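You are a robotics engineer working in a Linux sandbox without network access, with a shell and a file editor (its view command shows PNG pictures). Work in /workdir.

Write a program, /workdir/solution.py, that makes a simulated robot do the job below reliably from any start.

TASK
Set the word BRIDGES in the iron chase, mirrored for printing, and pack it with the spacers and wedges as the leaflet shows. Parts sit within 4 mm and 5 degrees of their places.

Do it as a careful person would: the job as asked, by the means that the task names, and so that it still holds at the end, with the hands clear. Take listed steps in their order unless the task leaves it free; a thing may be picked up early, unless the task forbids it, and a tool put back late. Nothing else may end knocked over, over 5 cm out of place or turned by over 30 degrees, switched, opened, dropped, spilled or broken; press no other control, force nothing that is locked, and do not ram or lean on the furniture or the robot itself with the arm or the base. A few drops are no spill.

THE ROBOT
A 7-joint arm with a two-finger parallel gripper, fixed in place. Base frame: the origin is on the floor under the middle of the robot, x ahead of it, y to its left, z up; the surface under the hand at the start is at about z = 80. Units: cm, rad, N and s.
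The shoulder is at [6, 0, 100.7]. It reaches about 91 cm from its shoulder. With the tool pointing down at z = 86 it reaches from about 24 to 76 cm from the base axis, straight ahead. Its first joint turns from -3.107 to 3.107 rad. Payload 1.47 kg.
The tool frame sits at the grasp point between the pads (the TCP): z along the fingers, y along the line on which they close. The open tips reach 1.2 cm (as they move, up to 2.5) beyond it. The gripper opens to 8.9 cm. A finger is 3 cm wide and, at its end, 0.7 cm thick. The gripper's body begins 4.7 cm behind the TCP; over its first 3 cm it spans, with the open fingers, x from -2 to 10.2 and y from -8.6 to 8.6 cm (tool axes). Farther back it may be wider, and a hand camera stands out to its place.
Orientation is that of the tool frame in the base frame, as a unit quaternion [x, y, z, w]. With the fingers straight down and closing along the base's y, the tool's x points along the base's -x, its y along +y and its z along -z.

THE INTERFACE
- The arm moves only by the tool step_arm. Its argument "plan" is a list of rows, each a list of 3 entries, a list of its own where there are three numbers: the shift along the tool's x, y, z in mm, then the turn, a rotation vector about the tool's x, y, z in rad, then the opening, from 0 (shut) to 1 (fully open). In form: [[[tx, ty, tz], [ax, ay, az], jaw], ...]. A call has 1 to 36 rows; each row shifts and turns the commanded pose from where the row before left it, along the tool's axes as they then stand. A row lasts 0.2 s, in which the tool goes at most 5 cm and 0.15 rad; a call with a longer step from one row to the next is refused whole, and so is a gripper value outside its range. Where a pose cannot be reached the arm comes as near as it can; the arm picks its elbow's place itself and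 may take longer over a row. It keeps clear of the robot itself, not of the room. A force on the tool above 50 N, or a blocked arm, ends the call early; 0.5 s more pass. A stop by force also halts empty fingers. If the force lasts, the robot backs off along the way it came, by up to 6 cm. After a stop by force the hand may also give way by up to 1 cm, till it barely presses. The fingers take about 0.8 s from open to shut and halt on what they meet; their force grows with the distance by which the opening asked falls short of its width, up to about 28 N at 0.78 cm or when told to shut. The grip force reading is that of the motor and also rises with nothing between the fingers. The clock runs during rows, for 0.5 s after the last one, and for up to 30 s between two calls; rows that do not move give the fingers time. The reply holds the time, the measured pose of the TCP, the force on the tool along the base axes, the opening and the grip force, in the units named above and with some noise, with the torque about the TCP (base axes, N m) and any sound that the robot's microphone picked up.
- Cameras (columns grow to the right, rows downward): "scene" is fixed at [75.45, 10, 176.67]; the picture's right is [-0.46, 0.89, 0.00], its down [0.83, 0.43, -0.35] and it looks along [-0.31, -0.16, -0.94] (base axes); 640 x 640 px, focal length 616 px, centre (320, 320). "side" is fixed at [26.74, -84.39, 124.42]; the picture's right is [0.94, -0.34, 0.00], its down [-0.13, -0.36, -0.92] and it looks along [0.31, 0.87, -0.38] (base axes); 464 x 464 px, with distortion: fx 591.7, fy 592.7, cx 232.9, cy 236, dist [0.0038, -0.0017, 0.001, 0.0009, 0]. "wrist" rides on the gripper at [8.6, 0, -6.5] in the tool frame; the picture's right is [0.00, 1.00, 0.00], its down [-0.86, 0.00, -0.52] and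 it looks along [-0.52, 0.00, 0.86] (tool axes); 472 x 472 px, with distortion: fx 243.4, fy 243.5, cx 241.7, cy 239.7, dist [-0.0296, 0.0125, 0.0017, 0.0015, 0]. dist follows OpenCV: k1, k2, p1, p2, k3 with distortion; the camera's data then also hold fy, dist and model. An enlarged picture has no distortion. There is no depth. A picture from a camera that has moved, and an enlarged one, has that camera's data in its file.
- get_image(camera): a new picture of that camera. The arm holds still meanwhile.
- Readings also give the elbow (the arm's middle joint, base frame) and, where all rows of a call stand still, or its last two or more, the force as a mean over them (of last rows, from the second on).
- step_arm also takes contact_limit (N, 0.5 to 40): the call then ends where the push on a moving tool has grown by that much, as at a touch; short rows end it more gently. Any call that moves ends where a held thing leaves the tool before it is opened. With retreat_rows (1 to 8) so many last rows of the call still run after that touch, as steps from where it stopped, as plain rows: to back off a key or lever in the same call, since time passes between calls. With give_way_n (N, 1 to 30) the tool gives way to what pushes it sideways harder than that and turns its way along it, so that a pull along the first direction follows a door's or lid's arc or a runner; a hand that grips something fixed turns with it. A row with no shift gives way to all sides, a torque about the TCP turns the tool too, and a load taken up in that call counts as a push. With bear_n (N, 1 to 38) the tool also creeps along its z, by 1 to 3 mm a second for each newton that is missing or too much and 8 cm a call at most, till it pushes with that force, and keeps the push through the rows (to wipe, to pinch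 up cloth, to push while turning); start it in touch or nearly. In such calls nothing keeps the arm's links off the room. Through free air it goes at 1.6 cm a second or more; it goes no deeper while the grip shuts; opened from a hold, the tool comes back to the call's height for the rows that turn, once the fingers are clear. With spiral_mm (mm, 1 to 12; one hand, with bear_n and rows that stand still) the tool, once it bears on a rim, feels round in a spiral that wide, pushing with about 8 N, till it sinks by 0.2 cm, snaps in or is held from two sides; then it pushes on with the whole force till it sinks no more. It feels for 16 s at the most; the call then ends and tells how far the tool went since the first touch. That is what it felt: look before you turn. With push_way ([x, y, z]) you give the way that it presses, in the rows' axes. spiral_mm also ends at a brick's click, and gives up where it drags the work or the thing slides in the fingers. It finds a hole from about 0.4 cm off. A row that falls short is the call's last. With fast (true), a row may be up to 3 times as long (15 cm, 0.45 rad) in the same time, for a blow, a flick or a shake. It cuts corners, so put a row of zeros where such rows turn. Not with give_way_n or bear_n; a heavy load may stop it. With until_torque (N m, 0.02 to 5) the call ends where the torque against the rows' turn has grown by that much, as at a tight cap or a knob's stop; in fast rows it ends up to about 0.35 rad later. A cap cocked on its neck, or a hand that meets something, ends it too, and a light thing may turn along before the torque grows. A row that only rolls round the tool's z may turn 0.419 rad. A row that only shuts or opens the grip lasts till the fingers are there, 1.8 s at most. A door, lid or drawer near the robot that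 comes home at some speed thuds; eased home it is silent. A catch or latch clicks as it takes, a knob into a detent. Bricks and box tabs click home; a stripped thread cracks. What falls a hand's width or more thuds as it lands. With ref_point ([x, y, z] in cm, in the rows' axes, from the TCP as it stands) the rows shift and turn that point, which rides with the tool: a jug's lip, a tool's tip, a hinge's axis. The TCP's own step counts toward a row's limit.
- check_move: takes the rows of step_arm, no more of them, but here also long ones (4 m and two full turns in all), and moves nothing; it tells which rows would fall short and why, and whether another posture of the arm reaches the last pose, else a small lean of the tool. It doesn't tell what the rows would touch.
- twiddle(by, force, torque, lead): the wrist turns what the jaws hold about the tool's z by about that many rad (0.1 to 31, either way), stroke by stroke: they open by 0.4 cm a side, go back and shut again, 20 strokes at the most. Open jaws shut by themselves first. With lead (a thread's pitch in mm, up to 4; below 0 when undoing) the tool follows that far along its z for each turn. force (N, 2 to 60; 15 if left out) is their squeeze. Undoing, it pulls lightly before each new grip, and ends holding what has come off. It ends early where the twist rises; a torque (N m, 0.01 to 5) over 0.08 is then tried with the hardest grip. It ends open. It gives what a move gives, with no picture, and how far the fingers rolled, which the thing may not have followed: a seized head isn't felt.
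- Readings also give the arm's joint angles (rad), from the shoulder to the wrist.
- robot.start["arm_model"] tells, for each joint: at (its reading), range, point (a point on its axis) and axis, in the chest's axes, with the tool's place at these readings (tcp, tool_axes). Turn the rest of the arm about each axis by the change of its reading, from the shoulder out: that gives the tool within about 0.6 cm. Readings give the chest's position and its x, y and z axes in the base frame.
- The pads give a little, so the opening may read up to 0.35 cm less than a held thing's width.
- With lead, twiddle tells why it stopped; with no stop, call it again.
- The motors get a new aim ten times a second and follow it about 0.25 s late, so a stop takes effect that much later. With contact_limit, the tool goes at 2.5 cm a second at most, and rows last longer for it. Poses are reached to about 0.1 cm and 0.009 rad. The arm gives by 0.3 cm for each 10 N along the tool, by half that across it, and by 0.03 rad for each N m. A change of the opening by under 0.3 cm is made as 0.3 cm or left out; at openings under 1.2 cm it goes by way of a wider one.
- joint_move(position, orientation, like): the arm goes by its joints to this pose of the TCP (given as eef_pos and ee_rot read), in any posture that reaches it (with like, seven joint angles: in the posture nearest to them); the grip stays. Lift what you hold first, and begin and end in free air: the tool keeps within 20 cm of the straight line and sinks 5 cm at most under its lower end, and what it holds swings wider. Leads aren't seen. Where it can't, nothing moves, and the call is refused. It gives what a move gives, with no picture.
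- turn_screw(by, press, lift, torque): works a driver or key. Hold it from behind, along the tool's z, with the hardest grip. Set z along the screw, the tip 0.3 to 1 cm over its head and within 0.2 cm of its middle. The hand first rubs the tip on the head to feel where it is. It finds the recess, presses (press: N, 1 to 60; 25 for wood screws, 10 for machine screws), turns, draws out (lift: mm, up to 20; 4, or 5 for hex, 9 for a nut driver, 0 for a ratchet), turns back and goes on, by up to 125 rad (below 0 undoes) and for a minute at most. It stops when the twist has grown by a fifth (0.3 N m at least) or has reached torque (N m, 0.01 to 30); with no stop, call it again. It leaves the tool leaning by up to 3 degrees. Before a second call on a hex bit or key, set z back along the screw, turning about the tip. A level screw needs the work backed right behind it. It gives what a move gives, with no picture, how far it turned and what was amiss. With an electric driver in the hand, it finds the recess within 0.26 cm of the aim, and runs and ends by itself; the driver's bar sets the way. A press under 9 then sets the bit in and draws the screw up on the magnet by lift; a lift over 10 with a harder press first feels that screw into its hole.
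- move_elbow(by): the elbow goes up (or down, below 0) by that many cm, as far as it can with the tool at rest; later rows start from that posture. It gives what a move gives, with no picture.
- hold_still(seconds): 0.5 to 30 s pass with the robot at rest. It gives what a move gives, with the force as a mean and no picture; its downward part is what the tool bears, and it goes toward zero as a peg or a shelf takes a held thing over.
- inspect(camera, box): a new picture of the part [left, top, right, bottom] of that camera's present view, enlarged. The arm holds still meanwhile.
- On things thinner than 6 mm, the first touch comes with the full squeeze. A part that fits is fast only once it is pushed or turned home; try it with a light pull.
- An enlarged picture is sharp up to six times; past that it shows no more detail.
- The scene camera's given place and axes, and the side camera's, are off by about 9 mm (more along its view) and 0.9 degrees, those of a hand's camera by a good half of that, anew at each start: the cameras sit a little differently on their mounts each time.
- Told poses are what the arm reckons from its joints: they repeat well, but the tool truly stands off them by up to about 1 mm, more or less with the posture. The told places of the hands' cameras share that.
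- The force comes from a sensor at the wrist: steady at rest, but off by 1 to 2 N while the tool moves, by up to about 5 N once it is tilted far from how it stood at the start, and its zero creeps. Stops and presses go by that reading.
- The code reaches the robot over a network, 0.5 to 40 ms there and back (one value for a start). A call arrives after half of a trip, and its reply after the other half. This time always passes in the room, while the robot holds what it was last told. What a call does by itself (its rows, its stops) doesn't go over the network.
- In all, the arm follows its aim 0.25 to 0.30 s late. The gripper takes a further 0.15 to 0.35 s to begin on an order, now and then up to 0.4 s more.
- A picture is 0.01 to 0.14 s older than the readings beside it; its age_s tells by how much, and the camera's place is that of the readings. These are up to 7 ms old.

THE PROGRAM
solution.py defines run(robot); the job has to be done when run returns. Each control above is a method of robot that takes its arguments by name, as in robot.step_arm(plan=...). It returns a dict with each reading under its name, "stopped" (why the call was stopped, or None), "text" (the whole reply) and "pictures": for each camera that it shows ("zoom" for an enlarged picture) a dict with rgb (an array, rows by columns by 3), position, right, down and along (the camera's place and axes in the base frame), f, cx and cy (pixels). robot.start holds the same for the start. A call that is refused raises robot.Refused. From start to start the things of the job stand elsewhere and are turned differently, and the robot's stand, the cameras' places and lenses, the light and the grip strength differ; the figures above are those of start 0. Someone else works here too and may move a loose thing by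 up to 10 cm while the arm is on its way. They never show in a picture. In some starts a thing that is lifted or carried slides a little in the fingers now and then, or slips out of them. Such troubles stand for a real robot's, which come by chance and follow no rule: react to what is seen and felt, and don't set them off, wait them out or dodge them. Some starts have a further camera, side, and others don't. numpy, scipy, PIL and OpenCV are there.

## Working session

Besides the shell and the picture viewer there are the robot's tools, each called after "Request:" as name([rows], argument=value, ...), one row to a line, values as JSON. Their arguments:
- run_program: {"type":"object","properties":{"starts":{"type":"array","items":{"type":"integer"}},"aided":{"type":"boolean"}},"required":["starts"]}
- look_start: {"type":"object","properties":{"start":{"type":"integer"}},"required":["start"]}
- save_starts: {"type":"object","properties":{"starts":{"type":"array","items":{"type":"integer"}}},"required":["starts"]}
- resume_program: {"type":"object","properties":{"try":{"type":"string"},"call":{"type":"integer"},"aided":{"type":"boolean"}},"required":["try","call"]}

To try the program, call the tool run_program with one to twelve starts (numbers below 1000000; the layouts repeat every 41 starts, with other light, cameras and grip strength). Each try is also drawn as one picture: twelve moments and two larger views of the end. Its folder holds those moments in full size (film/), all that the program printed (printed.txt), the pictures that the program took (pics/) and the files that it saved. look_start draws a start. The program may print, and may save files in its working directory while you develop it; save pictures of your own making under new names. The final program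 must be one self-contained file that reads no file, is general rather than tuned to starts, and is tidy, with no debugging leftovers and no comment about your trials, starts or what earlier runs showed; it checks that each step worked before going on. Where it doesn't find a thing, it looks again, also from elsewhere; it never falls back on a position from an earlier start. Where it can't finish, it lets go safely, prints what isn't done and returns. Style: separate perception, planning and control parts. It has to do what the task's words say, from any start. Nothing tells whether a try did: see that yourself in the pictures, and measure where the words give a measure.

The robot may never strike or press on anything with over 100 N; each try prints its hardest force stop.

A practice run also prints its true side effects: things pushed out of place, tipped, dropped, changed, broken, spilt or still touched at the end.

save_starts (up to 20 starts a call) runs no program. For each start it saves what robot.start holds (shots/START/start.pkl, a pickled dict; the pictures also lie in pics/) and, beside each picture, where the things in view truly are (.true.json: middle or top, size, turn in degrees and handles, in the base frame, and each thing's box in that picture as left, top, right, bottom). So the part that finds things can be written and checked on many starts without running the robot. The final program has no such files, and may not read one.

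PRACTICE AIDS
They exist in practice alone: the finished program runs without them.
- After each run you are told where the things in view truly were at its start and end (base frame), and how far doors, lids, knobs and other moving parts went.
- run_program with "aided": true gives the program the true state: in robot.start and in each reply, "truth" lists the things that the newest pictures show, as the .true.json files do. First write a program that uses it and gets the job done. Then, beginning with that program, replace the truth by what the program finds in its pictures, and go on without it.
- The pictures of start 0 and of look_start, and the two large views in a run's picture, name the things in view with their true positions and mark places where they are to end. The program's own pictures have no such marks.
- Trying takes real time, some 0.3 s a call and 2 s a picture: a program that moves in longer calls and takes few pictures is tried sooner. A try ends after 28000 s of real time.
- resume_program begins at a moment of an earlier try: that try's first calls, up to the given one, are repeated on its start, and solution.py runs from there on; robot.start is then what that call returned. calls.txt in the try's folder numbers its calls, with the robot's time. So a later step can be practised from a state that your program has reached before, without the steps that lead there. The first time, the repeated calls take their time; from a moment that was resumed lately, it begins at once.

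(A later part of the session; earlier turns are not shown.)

View /workdir/pics/m1.png

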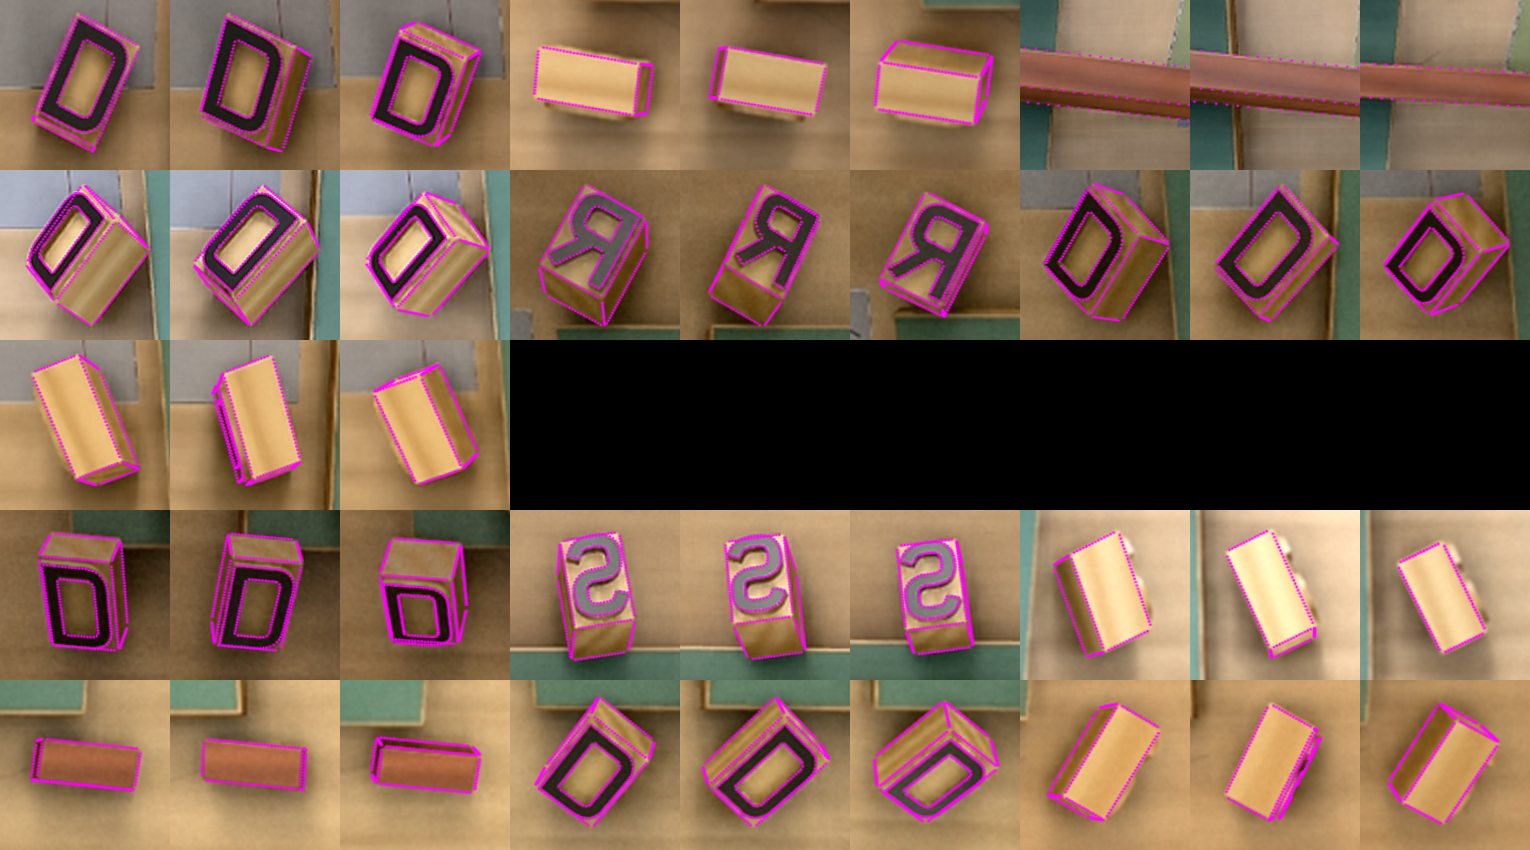

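```bash
cd /workdir && ls && wc -l src/*.py && cat src/head.py src/geometry.py src/hand.py
```

```text
build.py
dev
pics
runs
shots
solution.py
src
start0
   70 src/control.py
  312 src/detect.py
  134 src/geometry.py
   31 src/hand.py
   12 src/head.py
  219 src/parts.py
  184 src/vision.py
  962 total
"""Sets the word BRIDGES in the chase and packs it with the spacers and wedges.

The parts of this file: geometry, models of the things, perception, planning, control, the job.
Lengths are in cm and angles in rad.  A pose is a 4 x 4 matrix in the robot's base frame.
"""
import itertools
from dataclasses import dataclass, field

import cv2
import numpy as np
from scipy import ndimage
from scipy.spatial.transform import Rotation
from head import *
# ======================================================================================
# Geometry
# ======================================================================================

X, Y, Z = np.eye(3)


def unit(v):
    v = np.asarray(v, float)
    return v / (np.linalg.norm(v, axis=-1, keepdims=True) + 1e-12)


def wrap(angle):
    return (angle + np.pi) % (2 * np.pi) - np.pi


def spin(rotvec):
    return Rotation.from_rotvec(rotvec).as_matrix()


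def rotvec_of(matrix):
    return Rotation.from_matrix(matrix).as_rotvec()


def swing(a, b):
    """The smallest rotation that turns the unit vector a into b."""
    axis = np.cross(a, b)
    return spin(unit(axis) * np.arctan2(np.linalg.norm(axis), a @ b))


def make_pose(position=(0, 0, 0), rotation=np.eye(3)):
    position, rotation = np.asarray(position, float), np.asarray(rotation, float)
    pose = np.zeros(np.broadcast_shapes(position.shape[:-1], rotation.shape[:-2]) + (4, 4))
    pose[..., :3, :3], pose[..., :3, 3], pose[..., 3, 3] = rotation, position, 1
    return pose


def inverse(pose):
    return np.linalg.inv(pose)


def carry(pose, points):
    """Points given in the frame of a pose, in the frame that the pose is given in."""
    return np.asarray(points, float) @ pose[:3, :3].T + pose[:3, 3]


def shifted(pose, shift):
    return make_pose(pose[:3, 3] + shift, pose[:3, :3])


def pointing(heading, lean=(0, 0)):
    """Tool axes: fingers down, camera side towards the heading, then leaning by a level rotation vector."""
    c, s = np.cos(heading), np.sin(heading)
    return spin([*lean, 0]) @ np.array([[c, s, 0], [s, -c, 0], [0, 0, -1]])


def stance_of(tool, near=None):
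    """A tool pose as (x, y, z, heading, lean x, lean y), its heading within half a turn of near."""
    lean = swing(-Z, tool[:3, 2])
    side = lean.T @ tool[:3, 0]
    near = np.arctan2(tool[1, 3], tool[0, 3]) if near is None else near
    return np.r_[tool[:3, 3], near + wrap(np.arctan2(side[1], side[0]) - near), rotvec_of(lean)[:2]]


def pose_of(stance):
    return make_pose(stance[:3], pointing(stance[3], stance[4:]))


def between(a, b, step, turn):
    """Evenly spaced stances after a, up to b."""
    count = int(np.ceil(max(np.linalg.norm((b - a)[:3]) / step,
                            (abs(b[3] - a[3]) + np.linalg.norm((b - a)[4:])) / turn, 1)))
    return [a + (b - a) * (i + 1) / count for i in range(count)]


class Boxes:
    """A set of oriented boxes."""

    def __init__(self, centres=(), axes=(), halves=()):
        self.centres, self.axes = np.reshape(centres, (-1, 3)), np.reshape(axes, (-1, 3, 3))
        self.halves = np.reshape(halves, (-1, 3))

    @classmethod
    def spanning(cls, *spans):
        """Axis-parallel boxes, each given as (x0, x1, y0, y1, z0, z1)."""
        spans = np.reshape(spans, (-1, 3, 2))
        return cls(spans.mean(2), np.tile(np.eye(3), (len(spans), 1, 1)), np.ptp(spans, axis=2) / 2)

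    def __len__(self):
        return len(self.centres)

    def __add__(self, other):
        return Boxes(np.r_[self.centres, other.centres], np.r_[self.axes, other.axes], np.r_[self.halves, other.halves])

    def grown(self, margin):
        return Boxes(self.centres, self.axes, self.halves + margin)

    def placed(self, poses):
        """The set at one pose, or a copy of it at each of several poses."""
        poses = np.reshape(poses, (-1, 1, 4, 4))
        centres = (poses[..., :3, :3] @ self.centres[..., None])[..., 0] + poses[..., :3, 3]
        return Boxes(centres, poses[..., :3, :3] @ self.axes, np.tile(self.halves, (len(poses), 1)))

    def corners(self):
        signs = np.array(list(itertools.product((-1, 1), repeat=3)))
        return self.centres[:, None] + (signs * self.halves[:, None]) @ self.axes.transpose(0, 2, 1)

    def distances(self, points):
        """Distance of each point (rows) from each box (columns), below zero inside."""
        out = np.abs(np.einsum('pbi,bij->pbj', points[:, None] - self.centres, self.axes)) - self.halves
        return np.linalg.norm(np.maximum(out, 0), axis=2) + np.minimum(out.max(2), 0)

    def gaps(self, other, most):
        """For each box, its clearance from the other set (separating axes), counted up to most."""
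        result = np.full(len(self), float(most))
        i, j = np.nonzero(other.distances(self.centres) - np.linalg.norm(self.halves, axis=1)[:, None] < most)
        a, b = self.axes[i].transpose(0, 2, 1), other.axes[j].transpose(0, 2, 1)
        normals = np.concatenate([a, b, unit(np.cross(a[:, :, None], b[:, None]).reshape(-1, 9, 3) + 1e-7)], 1)
        apart = (np.abs(normals @ (self.centres[i] - other.centres[j])[..., None])
                 - np.abs(normals @ self.axes[i]) @ self.halves[i][..., None]
                 - np.abs(normals @ other.axes[j]) @ other.halves[j][..., None])
        np.minimum.at(result, i, apart.max(axis=(1, 2), initial=-np.inf))
        return result

    def hide(self, eye, points, slack=0.08):
        """Which points have a box between them and the eye."""
        rays = eye - points
        origin = np.einsum('pbi,bij->pbj', points[:, None] - self.centres, self.axes)
        way = np.einsum('pi,bij->pbj', unit(rays), self.axes) + 1e-9
        a, b = (-self.halves - origin) / way, (self.halves - origin) / way
        enter = np.maximum(np.minimum(a, b).max(2), 0)
        leave = np.minimum(np.maximum(a, b).min(2), np.linalg.norm(rays, axis=1)[:, None])
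        return (leave - enter > slack).any(1)
from geometry import *
# ======================================================================================
# Models of the hand and the things
# ======================================================================================

WIDEST_GAP = 8.89
FINGER_HALF_WIDTH = 1.5


def tip_reach(gap):
    """How far the fingertips stand beyond the TCP; they swing on links 5.5 cm long."""
    return np.sqrt(5.5 ** 2 - (3.5465 - (WIDEST_GAP - gap) / 2) ** 2) - 3.0


def finger_boxes(gap):
    tip, pad = tip_reach(gap), gap / 2
    steps = [(FINGER_HALF_WIDTH, 0.82, 0, 0.75), (FINGER_HALF_WIDTH, 1.45, 0.75, 3.2), (1.7, 2.6, 3.2, 4.8)]
    return Boxes.spanning(*[(-half, half, side * pad, side * (pad + thick), tip - start, tip - end)
                            for half, thick, start, end in steps for side in (-1, 1)])


def palm_boxes(gap):
    """The finger links and the gripper's body."""
    return Boxes.spanning((-1.9, 1.9, -gap / 2 - 4.2, gap / 2 + 4.2, -9.5, tip_reach(gap) - 4.8),
                          (-3.8, 3.8, -5.3, 5.3, -15, -5.7))


def wrist_boxes():
    """The connector, the camera, its bracket and the wrist."""
    return Boxes.spanning((-6.8, -3.8, -1.8, 1.8, -12.5, -7.8), (6.8, 10.3, -1.8, 1.8, -8.7, -4.7),
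                          (3.8, 9.5, -1.8, 1.8, -13, -7), (-5, 5, -5, 5, -29, -15))
```

```bash
cd /workdir && cat src/parts.py src/control.py
```

```text
from hand import *
WOOD, BARE, INK, RED, BRASS, STEEL, GREEN = range(7)


@dataclass
class Marks:
    """Sample points on a thing.  An edge mark has a direction, a face mark a colour."""
    points: np.ndarray
    ways: np.ndarray
    normals: np.ndarray     # two for each mark; it shows where either is turned to the eye
    colours: np.ndarray     # -1 on edges
    weights: np.ndarray

    def __add__(self, other):
        return Marks(*[np.concatenate(pair) for pair in zip(vars(self).values(), vars(other).values())])

    def __getitem__(self, which):
        return Marks(*[column[which] for column in vars(self).values()])

    def placed(self, pose):
        turn = pose[:3, :3].T
        return Marks(carry(pose, self.points), self.ways @ turn, self.normals @ turn, self.colours, self.weights)


def joined(pieces):
    return sum(pieces[1:], pieces[0])


def edge_marks(a, b, normals, spacing=0.14, weight=1.0):
    """Marks along a straight edge, short of its corners."""
    a, b = np.array(a, float), np.array(b, float)
    length = np.linalg.norm(b - a)
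    count = int(np.clip(length / spacing, 1, 44))
    along = 0.5 + (1 - min(0.24 / length, 0.5)) * ((np.arange(count) + 0.5) / count - 0.5)
    return Marks(a + along[:, None] * (b - a), np.tile(unit(b - a), (count, 1)),
                 np.broadcast_to(np.array(normals, float), (count, 2, 3)), np.full(count, -1),
                 np.full(count, weight * np.sqrt(length / count * spacing)))


def face_marks(points, normal, colours, weight):
    count = len(points)
    return Marks(np.array(points, float), np.zeros((count, 3)), np.broadcast_to(np.array(normal, float), (count, 2, 3)),
                 np.broadcast_to(colours, count), np.full(count, weight / count))


def grid(xs, ys, zs):
    return np.array(list(itertools.product(np.atleast_1d(xs), np.atleast_1d(ys), np.atleast_1d(zs))), float)


def block_marks(span, colour, skip=()):
    """Edges and faces of an axis-parallel block, without the faces whose normals are in skip."""
    span = np.reshape(span, (3, 2)).astype(float)
    pieces = []
    for (i, j), (si, sj) in itertools.product(((0, 1), (0, 2), (1, 2)), itertools.product((0, 1), repeat=2)):
        ends = span.T.copy()
        ends[:, i], ends[:, j] = span[i, si], span[j, sj]
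        pieces.append(edge_marks(*ends, [np.eye(3)[i] * (2 * si - 1), np.eye(3)[j] * (2 * sj - 1)]))
    for i, side in itertools.product(range(3), (0, 1)):
        normal = np.eye(3)[i] * (2 * side - 1)
        if not any(normal @ other > 0.5 for other in skip):
            axes = [np.linspace(lo + 0.3, hi - 0.3, int(np.clip((hi - lo) / 0.6, 2, 14))) for lo, hi in span]
            axes[i] = span[i, side]
            pieces.append(face_marks(grid(*axes), normal, colour, 0.5 * np.delete(np.ptp(span, axis=1), i).sum()))
    return joined(pieces)


def border_marks(half_x, half_y, z, facing):
    """A level rectangle's edges; facing gives, from a side's outward normal, the normal that makes it show."""
    corners = [np.array([sx * half_x, sy * half_y, z]) for sx, sy in ((1, -1), (1, 1), (-1, 1), (-1, -1))]
    return joined([edge_marks(a, b, facing(unit(np.cross(b - a, Z))))
                   for a, b in zip(corners, corners[1:] + corners[:1])])


@dataclass(eq=False)
class Shape:
    """A rigid thing in its own frame: z up from the middle of its foot, x along it or across a letter."""
    name: str
    kind: str
    size: tuple
    boxes: Boxes        # what the hand has to keep clear of
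    solid: Boxes        # what blocks the view
    marks: Marks
    symmetric: bool = True      # the same after half a turn about z

    @property
    def radius(self):
        return np.hypot(*self.size[:2]) / 2

    def centre(self, pose):
        return carry(pose, Z * self.size[2] / 2)


# The mirrored glyphs as strokes with rounded corners, and the widths of their blocks.
GLYPHS = {
    'B': (2.6, [[(.87, -1.8), (.87, 1.8)], [(1.14, 1.53), (-.77, 1.53), (-.77, .09), (1.14, .09)],
                [(1.14, .09), (-.87, .09), (-.87, -1.53), (1.14, -1.53)]]),
    'R': (2.7, [[(.92, -1.8), (.92, 1.8)], [(1.19, 1.53), (-.82, 1.53), (-.82, -.09), (1.19, -.09)],
                [(.07, 0), (-.95, -1.66)]]),
    'I': (1.3, [[(0, -1.8), (0, 1.8)]]),
    'D': (2.8, [[(.97, -1.8), (.97, 1.8)], [(1.24, 1.53), (-.97, 1.53), (-.97, -1.53), (1.24, -1.53)]]),
    'G': (2.9, [[(-1.09, .92), (-.8, 1.53), (1.02, 1.53), (1.02, -1.53), (-1.02, -1.53), (-1.02, .11)],
                [(-1.29, -.15), (.16, -.15)]]),
    'E': (2.2, [[(.68, -1.8), (.68, 1.8)], [(.95, 1.53), (-.95, 1.53)], [(.95, .06), (-.68, .06)],
                [(.95, -1.53), (-.95, -1.53)]]),
    'S': (2.4, [[(-.84, .92), (-.55, 1.53), (.77, 1.53), (.77, 0), (-.77, 0), (-.77, -1.53), (.55, -1.53),
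                 (.84, -.92)]])}
LETTER_LENGTH, LETTER_HEIGHT, LETTER_SHOULDER = 4.0, 2.3, 2.0


def glyph_mask(strokes):
    """A glyph drawn at 100 pixels a cm about the middle of a 500 pixel square; rows go along y."""
    mask = np.zeros((500, 500), np.uint8)
    for stroke in map(np.array, strokes):
        line = [stroke[0]]
        for a, b, c in zip(stroke, stroke[1:], stroke[2:]):
            p, q = (b + (end - b) * min(0.5, 0.65 / np.linalg.norm(end - b)) for end in (a, c))
            line += [(1 - t) ** 2 * p + 2 * t * (1 - t) * b + t * t * q for t in np.linspace(0.01, 0.99, 9)]
        line = np.array(line + [stroke[-1]])
        ways = unit(np.diff(line, axis=0))
        across = unit(np.r_[ways[:1], ways[:-1] + ways[1:], ways[-1:]])[:, ::-1] * [0.265, -0.265]
        outline = np.r_[line + across, (line - across)[::-1]]
        cv2.fillPoly(mask, [np.round((outline * 100 + 250) * 16).astype(np.int32)], 1, shift=4)
    return mask


def letter_shape(letter):
    width, strokes = GLYPHS[letter]
    mask = glyph_mask(strokes)
    body = (-width / 2, width / 2, -LETTER_LENGTH / 2, LETTER_LENGTH / 2, 0, LETTER_SHOULDER)
    pieces = [block_marks(body, WOOD, skip=[Z])]
    for contour in cv2.findContours(mask, cv2.RETR_LIST, cv2.CHAIN_APPROX_NONE)[0]:
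        line = np.c_[(contour[:, 0] - 250) / 100, np.full(len(contour), LETTER_HEIGHT)]
        ahead, behind = unit(np.roll(line, -8, 0) - line), unit(line - np.roll(line, 8, 0))
        keep = np.flatnonzero((ahead * behind).sum(1) > 0.85)[::13]
        pieces.append(Marks(line[keep], unit(ahead + behind)[keep], np.tile(Z, (len(keep), 2, 1)),
                            np.full(len(keep), -1), np.full(len(keep), 0.14)))
    points = grid(np.arange(0.1 - width / 2, width / 2, 0.2), np.arange(-1.9, 2, 0.2), LETTER_HEIGHT)
    depth = ndimage.distance_transform_edt(mask) - ndimage.distance_transform_edt(1 - mask)
    depth = depth[tuple(np.round(points[:, 1::-1] * 100 + 250).astype(int).T)] / 100
    pieces += [face_marks(points[depth > 0.14], Z, INK, 8), face_marks(points[depth < -0.14], Z, BARE, 8)]
    return Shape(f'letter {letter}', 'letter', (width, LETTER_LENGTH, LETTER_HEIGHT),
                 Boxes.spanning(body, (0.15 - width / 2, width / 2 - 0.15, -1.8, 1.8, 1, LETTER_HEIGHT)),
                 Boxes.spanning(body), joined(pieces), symmetric=letter in 'IS')


def spacer_shape(name, length):
    body = (-length / 2, length / 2, -0.65, 0.65, 0, 1.6)
    return Shape(name, 'spacer', (length, 1.3, 1.6), Boxes.spanning(body), Boxes.spanning(body), block_marks(body, RED))


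def wedge_shape(name, length):
    """A steel bar that narrows towards its foot, with a brass knob on a neck."""
    bar, foot = (-length / 2, length / 2, -0.75, 0.75, 0.9, 1.4), (-length / 2, length / 2, -0.57, 0.57, 0, 0.9)
    neck, knob = (-0.55, 0.55, -0.38, 0.38, 1.4, 2.25), (-1.3, 1.3, -0.6, 0.6, 2.25, 3.87)
    rounded_knob = (-1.24, 1.24, -0.54, 0.54, 2.31, 3.81)
    bar_marks, foot_marks = block_marks(bar, STEEL, skip=[X, -X, Y, -Y]), block_marks(foot, STEEL, skip=[X, -X, Y, -Y, Z])
    knob_marks = block_marks(rounded_knob, BRASS)
    knob_marks.weights *= np.where(knob_marks.colours < 0, 0.6, 2)
    marks = bar_marks[bar_marks.points[:, 2] > 1.35] + foot_marks[foot_marks.points[:, 2] < 0.05] + knob_marks
    return Shape(name, 'wedge', (length, 1.5, 3.87), Boxes.spanning(bar, foot, neck, knob),
                 Boxes.spanning(bar, foot, neck, rounded_knob), marks)


CHASE_SIZE, CHASE_ROOM, CHASE_FLOOR = (22.4, 10.7, 1.3), (20.06, 8.28), 0.37


def chase_shape():
    (long, wide, high), (room_long, room_wide) = np.array(CHASE_SIZE) / [2, 2, 1], np.array(CHASE_ROOM) / 2
    boxes = Boxes.spanning((-long, long, -wide, wide, 0, CHASE_FLOOR),
                           *[(-long, long, s * room_wide, s * wide, 0, high) for s in (-1, 1)],
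                           *[(s * room_long, s * long, -wide, wide, 0, high) for s in (-1, 1)])
    marks = (border_marks(room_long + 0.03, room_wide + 0.03, high - 0.02, lambda out: out)
             + border_marks(room_long, room_wide, 0.44, lambda out: -out)
             + border_marks(long, wide, high - 0.07, lambda out: -out)
             + face_marks(grid(np.linspace(-9, 9, 10), [-3, 0, 3], CHASE_FLOOR), Z, STEEL, 15)
             + face_marks(grid([-12.5, 12.5], np.linspace(-5, 5, 6), 0), Z, GREEN, 15))
    return Shape('chase', 'chase', CHASE_SIZE, boxes, boxes, marks)


def board_shape():
    body = Boxes.spanning((-34, 34, -9.5, 9.5, 0, 1.5))
    return Shape('board', 'board', (68, 19, 1.5), body, body, border_marks(33.8, 9.3, 1.5, lambda out: Z))


def leaflet_shape():
    """A sheet that slopes back along y from the middle of its lower edge, and the stand behind it."""
    slope = make_pose(0.5 * Z, spin(X * np.radians(60)))
    sheet = border_marks(21, 15.05, 0, lambda out: Z).placed(slope @ make_pose(15.05 * Y))
    solid = Boxes.spanning((-21, 21, 0, 30.1, -0.6, 0)).placed(slope)
    stand = Boxes.spanning((-21.3, 21.3, -0.3, 30.4, -1, 0.1)).placed(slope) + Boxes.spanning(
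        (-21.3, 21.3, -0.5, 19.6, 0, 1.2), (-21.3, 21.3, 7, 19.6, 0, 12), (-21.3, 21.3, 13, 19.6, 0, 22))
    return Shape('leaflet', 'leaflet', (42, 19.3, 26.5), stand, solid, sheet, symmetric=False)


LETTERS = [letter_shape(letter) for letter in 'BRIDGES']
LONG_SPACER, SHORT_SPACER = spacer_shape('long spacer', 19.9), spacer_shape('short spacer', 4.0)
LONG_WEDGE, SHORT_WEDGE = wedge_shape('long wedge', 14.0), wedge_shape('short wedge', 3.8)
CHASE, BOARD, LEAFLET = chase_shape(), board_shape(), leaflet_shape()


@dataclass(eq=False)
class Thing:
    """A shape at a pose, with how well the pictures bore that out."""
    shape: Shape
    pose: np.ndarray
    match: float = 1.0
    evidence: float = 0.0

    @property
    def centre(self):
        return self.shape.centre(self.pose)

    @property
    def boxes(self):
        return self.shape.boxes.placed(self.pose)

    @property
    def solid(self):
        return self.shape.solid.placed(self.pose)
from hand import *
# ======================================================================================
# Control
# ======================================================================================


class Arm:
    """Turns stances into rows and keeps track of where the arm was sent and where it is."""

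    def __init__(self, robot):
        self.robot = robot
        self.read(robot.start)
        self.opening = self.gap
        azimuth = np.arctan2(self.tool[1, 3], self.tool[0, 3])
        self.aim = stance_of(self.tool, azimuth - robot.start['joint angles'][6])

    def read(self, reply):
        self.tool = make_pose(reply['eef_pos'], Rotation.from_quat(reply['ee_rot']).as_matrix())
        self.gap, self.force = reply['finger_gap'], np.array(reply['force'])
        self.reply = reply

    def rows(self, stances):
        poses = [pose_of(s) for s in [self.aim, *stances]]
        steps = [inverse(a) @ b for a, b in zip(poses, poses[1:])]
        jaw = float(np.clip(self.opening / WIDEST_GAP, 0, 1))
        return [[(10 * s[:3, 3]).tolist(), rotvec_of(s[:3, :3]).tolist(), jaw] for s in steps]

    def spread(self, way, step, turn):
        """Stances along a way, with a rest at each of its corners."""
        return [s for a, b in zip([self.aim, *way], way) for s in between(a, b, step, turn) + [b]]

    def can_follow(self, way):
        stances = [s for a, b in zip([self.aim, *way], way) for s in between(a, b, 20, 0.6)]
        return not self.robot.check_move(plan=self.rows(stances)).get('would fall short')

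    def follow(self, way, step=4.0, turn=0.14, limit=None):
        """Goes through the stances of a way.  Returns whether it got to the end without a stop."""
        stances = self.spread(way, step, turn)
        for first in range(0, len(stances), 36):
            batch = stances[first:first + 36]
            guard = {} if limit is None else {'contact_limit': limit}
            self.read(self.robot.step_arm(plan=self.rows(batch), **guard))
            if self.reply['stopped']:
                self.aim = self.stop_point([self.aim, *batch])
                return False
            self.aim = batch[-1]
            error = stance_of(self.tool, self.aim[3]) - self.aim
            self.aim = self.aim + error * (1 if np.linalg.norm(error[:3]) > 0.3 else 0.3)
        return True

    def stop_point(self, stances):
        """Where on its way the commanded pose was left by a stop."""
        way = np.array([s for a, b in zip(stances, stances[1:]) for s in between(a, b, 0.02, 0.002)])
        here = stance_of(self.tool, way[np.argmin(np.linalg.norm(way[:, :3] - self.tool[:3, 3], axis=1)), 3])
        misses = np.linalg.norm((way - here) * [1, 1, 1, 10, 10, 10], axis=1)
        return way[np.argmin(misses)] if misses.min() < 0.4 else here

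    def go(self, tool, **how):
        return self.follow([stance_of(tool, self.aim[3])], **how)

    def shift(self, by, **how):
        return self.follow([self.aim + np.r_[by, 0, 0, 0]], **how)

    def set_gap(self, gap):
        self.opening = gap
        self.read(self.robot.step_arm(plan=self.rows([self.aim])))
        return self.gap

    def picture(self, camera, box):
        return self.robot.inspect(camera=camera, box=[int(round(b)) for b in box])['pictures']['zoom']
```

```bash
cd /workdir && cat src/vision.py
```

```text
from parts import *
# ======================================================================================
# Perception
# ======================================================================================


class Lens:
    """What is known of the wrist camera: where it sits on the hand, and its colour cast."""

    def __init__(self, picture, tool):
        self.told = inverse(tool) @ make_pose(picture['position'], picture_axes(picture))
        self.mount = self.told.copy()
        self.focal, self.centre = picture['f'], np.array([picture['cx'], picture['cy']])
        self.size = np.array(picture['rgb'].shape[1::-1])
        self.white = np.ones(3, np.float32)


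def picture_axes(picture):
    return Rotation.from_matrix(np.array([picture['right'], picture['down'], picture['along']]).T).as_matrix()


def sample(image, pixels):
    pixels = np.asarray(pixels, np.float32)
    rows = pixels.reshape(len(pixels), -1, 2)
    values = cv2.remap(image, rows[..., 0], rows[..., 1], cv2.INTER_LINEAR, borderMode=cv2.BORDER_REPLICATE)
    return values.reshape(pixels.shape[:-1] + image.shape[2:])


def ramp(values, zero, one):
    return np.clip((values - zero) / (one - zero), 0, 1)


def colour_maps(rgb, cell):
    """How well each pixel fits each colour of the marks; rgb is white-balanced, with cell cm to a pixel."""
    red, green, blue = np.moveaxis(rgb + 6, 2, 0)
    u, v = np.log(red / green), np.log(green / blue)
    warmth = np.maximum(red - blue, 0)
    window = np.ones((2 * int(0.5 / cell) + 1,) * 2, np.uint8)
    most, least = cv2.dilate(warmth, window), cv2.erode(warmth, window)
    ink = ramp((most - warmth) / (most - least + 0.25 * most + 3), 0.3, 0.55)
    is_green, is_red = ramp(u, -0.05, -0.18), ramp(u - 0.15 * v, 0.25, 0.36)
    wood = ramp(u, -0.02, 0.08) * ramp(v, 0.12, 0.25) * (1 - is_red)
    return np.array([wood, wood * (1 - ink), ink * (1 - is_green) * (1 - is_red), is_red,
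                     ramp(v, 0.5, 0.75) * (1 - is_red), ramp(np.hypot(u, 0.6 * v), 0.25, 0.12), is_green])


class View:
    """An undistorted wrist picture and the pose of the hand that took it."""

    def __init__(self, picture, tool, gap, lens):
        self.lens, self.rgb = lens, picture['rgb'].astype(np.float32)
        self.focal, self.centre = picture['f'], np.array([picture['cx'], picture['cy']]) - 0.5
        self.size = np.array(self.rgb.shape[1::-1])
        self.tool = make_pose(tool[:3, 3], picture_axes(picture) @ lens.told[:3, :3].T)
        self.hand = (finger_boxes(gap) + palm_boxes(gap)).placed(self.tool)
        grey = self.rgb.mean(2, keepdims=True)
        self.tones = np.dstack([grey, (self.rgb[..., :1] - self.rgb[..., 1:2]) * 0.9,
                                (grey - self.rgb[..., 2:]) * 1.1])
        self.clear = self.clear_of(self.hand)
        self.cache = {}

    def clear_of(self, boxes):
        """A picture that is 1 where none of the boxes is in the way."""
        clear = np.ones(self.rgb.shape[:2], np.float32)
        for corners in boxes.grown(0.25).corners():
            outline = cv2.convexHull(np.clip(self.project(corners), -2e4, 2e4).astype(np.int32))
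            cv2.fillConvexPoly(clear, outline, 0)
        return cv2.erode(clear, np.ones((5, 5), np.uint8), borderValue=0)

    @property
    def eye(self):
        return self.tool @ self.lens.mount

    def project(self, points, eye=None):
        eye = self.eye if eye is None else eye
        local = (points - eye[:3, 3]) @ eye[:3, :3]
        return local[..., :2] / np.maximum(local[..., 2:], 0.1) * self.focal + self.centre

    def scale(self, point):
        """Pixels for each cm at a point."""
        return self.focal / max((point - self.eye[:3, 3]) @ self.eye[:3, 2], 1)

    def frames(self, points, border=4):
        pixels = self.project(points)
        return ((pixels > border) & (pixels < self.size - 1 - border)).all(-1)

    def shows(self, points, blockers=Boxes()):
        return self.frames(points) & ~(self.hand.grown(0.1) + blockers).hide(self.eye[:3, 3], points)

    def facing(self, marks):
        """How squarely the better of each mark's faces is turned to the eye."""
        return (marks.normals * unit(self.eye[:3, 3] - marks.points)[..., None, :]).sum(-1).max(-1)

    def smooth(self, blur):
        key = round(float(blur), 1)
        if key not in self.cache:
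            self.cache[key] = cv2.GaussianBlur(self.tones, (0, 0), key)
        return self.cache[key]

    def colours(self):
        if 'colours' not in self.cache:
            self.cache['colours'] = colour_maps(cv2.GaussianBlur(self.rgb, (0, 0), 1) / self.lens.white, 0.1)
        return self.cache['colours']

    def edges_near(self, marks, reach):
        """For each edge mark: its normal in the picture, the offset of the best edge along it, its strength."""
        pixels = self.project(marks.points)
        ways = unit(self.project(marks.points + 0.01 * marks.ways) - pixels)
        normals = ways[:, ::-1] * [1, -1]
        step = max(0.5, reach / 6)
        offsets = np.arange(-10, 11) * step
        spots = (pixels[:, None, None] + offsets[:, None, None] * normals[:, None, None]
                 + np.array([[-1.5], [0], [1.5]]) * max(step, 1) * ways[:, None, None])
        patch = sample(self.smooth(2 ** round(np.log2(step)) * 0.8 + 0.4), spots)
        level = patch[..., 0].mean(axis=(1, 2))[:, None] + 25
        across = np.linalg.norm((patch[:, 2:] - patch[:, :-2]).mean(2), axis=2) / level
        along = np.linalg.norm(patch[:, 1:-1, 2] - patch[:, 1:-1, 0], axis=2) / level * step / (1.5 * max(step, 1))
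        before, here, after = across[:, :-2], across[:, 1:-1], across[:, 2:]
        strength = here ** 2 / (here ** 2 + 4 * along[:, 1:-1] ** 2 + (0.04 * np.sqrt(step)) ** 2)
        strength *= (here >= before) & (here > after)
        places = offsets[2:-2] + step * np.clip(0.5 * (before - after) / np.minimum(before - 2 * here + after, -1e-9), -1, 1)
        best = np.argmax(strength * here ** 0.3 * np.exp(-0.5 * (places / reach * 1.5) ** 2), axis=1)
        rows = np.arange(len(best))
        return normals, places[rows, best], strength[rows, best]


def showing(view, thing, blockers):
    """Which marks of a thing show in a view, and the marks where the thing stands."""
    marks = thing.shape.marks.placed(thing.pose)
    seen = (view.facing(marks) > np.where(marks.colours < 0, 0.03, 0.25)) & view.frames(marks.points)
    if seen.any():
        seen[seen] = view.shows(marks.points[seen], thing.solid.grown(-0.03) + blockers)
    return seen, marks


def nudged(pose, change):
    """A pose shifted along and turned about its own axes."""
    return pose @ make_pose(change[:3], spin(change[3:]))


def fit(thing, views, reaches, spread, blockers=Boxes(), lens_spread=None):
    """Moves a thing until its edges lie on those in the pictures.

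    Reaches are the distances (cm) at which edges are sought, round after round.  Spread is how far the
    pose is expected to be off along and about its own axes.  With lens_spread the camera's place on the
    hand is fitted too.
    """
    if not views:
        return thing
    lens, start, mount = views[0].lens, thing.pose, views[0].lens.mount
    spread = np.r_[spread, np.zeros(6) if lens_spread is None else lens_spread]
    free, change = np.flatnonzero(spread), np.zeros(12)
    thing = Thing(thing.shape, start)
    for reach in reaches:
        found = []
        for view in views:
            seen, marks = showing(view, thing, blockers)
            seen &= marks.colours < 0
            if seen.sum() > 5:
                scale = view.scale(thing.centre)
                pixels = max(reach * scale, 1.5)
                normals, offsets, strength = view.edges_near(marks[seen], pixels)
                aim = (view.project(marks.points[seen]) * normals).sum(1) + offsets
                found.append((view, thing.shape.marks.points[seen], normals, aim, scale,
                              strength * marks.weights[seen], np.full(len(aim), pixels / scale)))
        if not found:
            break

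        def misses(c):
            pose, place = nudged(start, c[:6]), nudged(mount, c[6:])
            return np.concatenate([((view.project(carry(pose, points), view.tool @ place) * normals).sum(1) - aim) / scale
                                   for view, points, normals, aim, scale, *_ in found])

        trust, width = (np.concatenate([row[k] for row in found]) for k in (5, 6))
        miss = misses(change)
        slopes = np.array([(misses(change + 1e-4 * np.eye(12)[k]) - miss) / 1e-4 for k in free]).T
        step = np.zeros(len(free))
        for _ in range(4):
            weights = trust / (0.5 * width) ** 2 / (1 + ((miss + slopes @ step) / (0.4 * width)) ** 2)
            step = -np.linalg.solve(slopes.T @ (slopes * weights[:, None]) + np.diag(spread[free] ** -2.0),
                                    slopes.T @ (weights * miss) + change[free] / spread[free] ** 2)
        change[free] += step
        thing.pose, lens.mount = nudged(start, change[:6]), nudged(mount, change[6:])
    return thing
```

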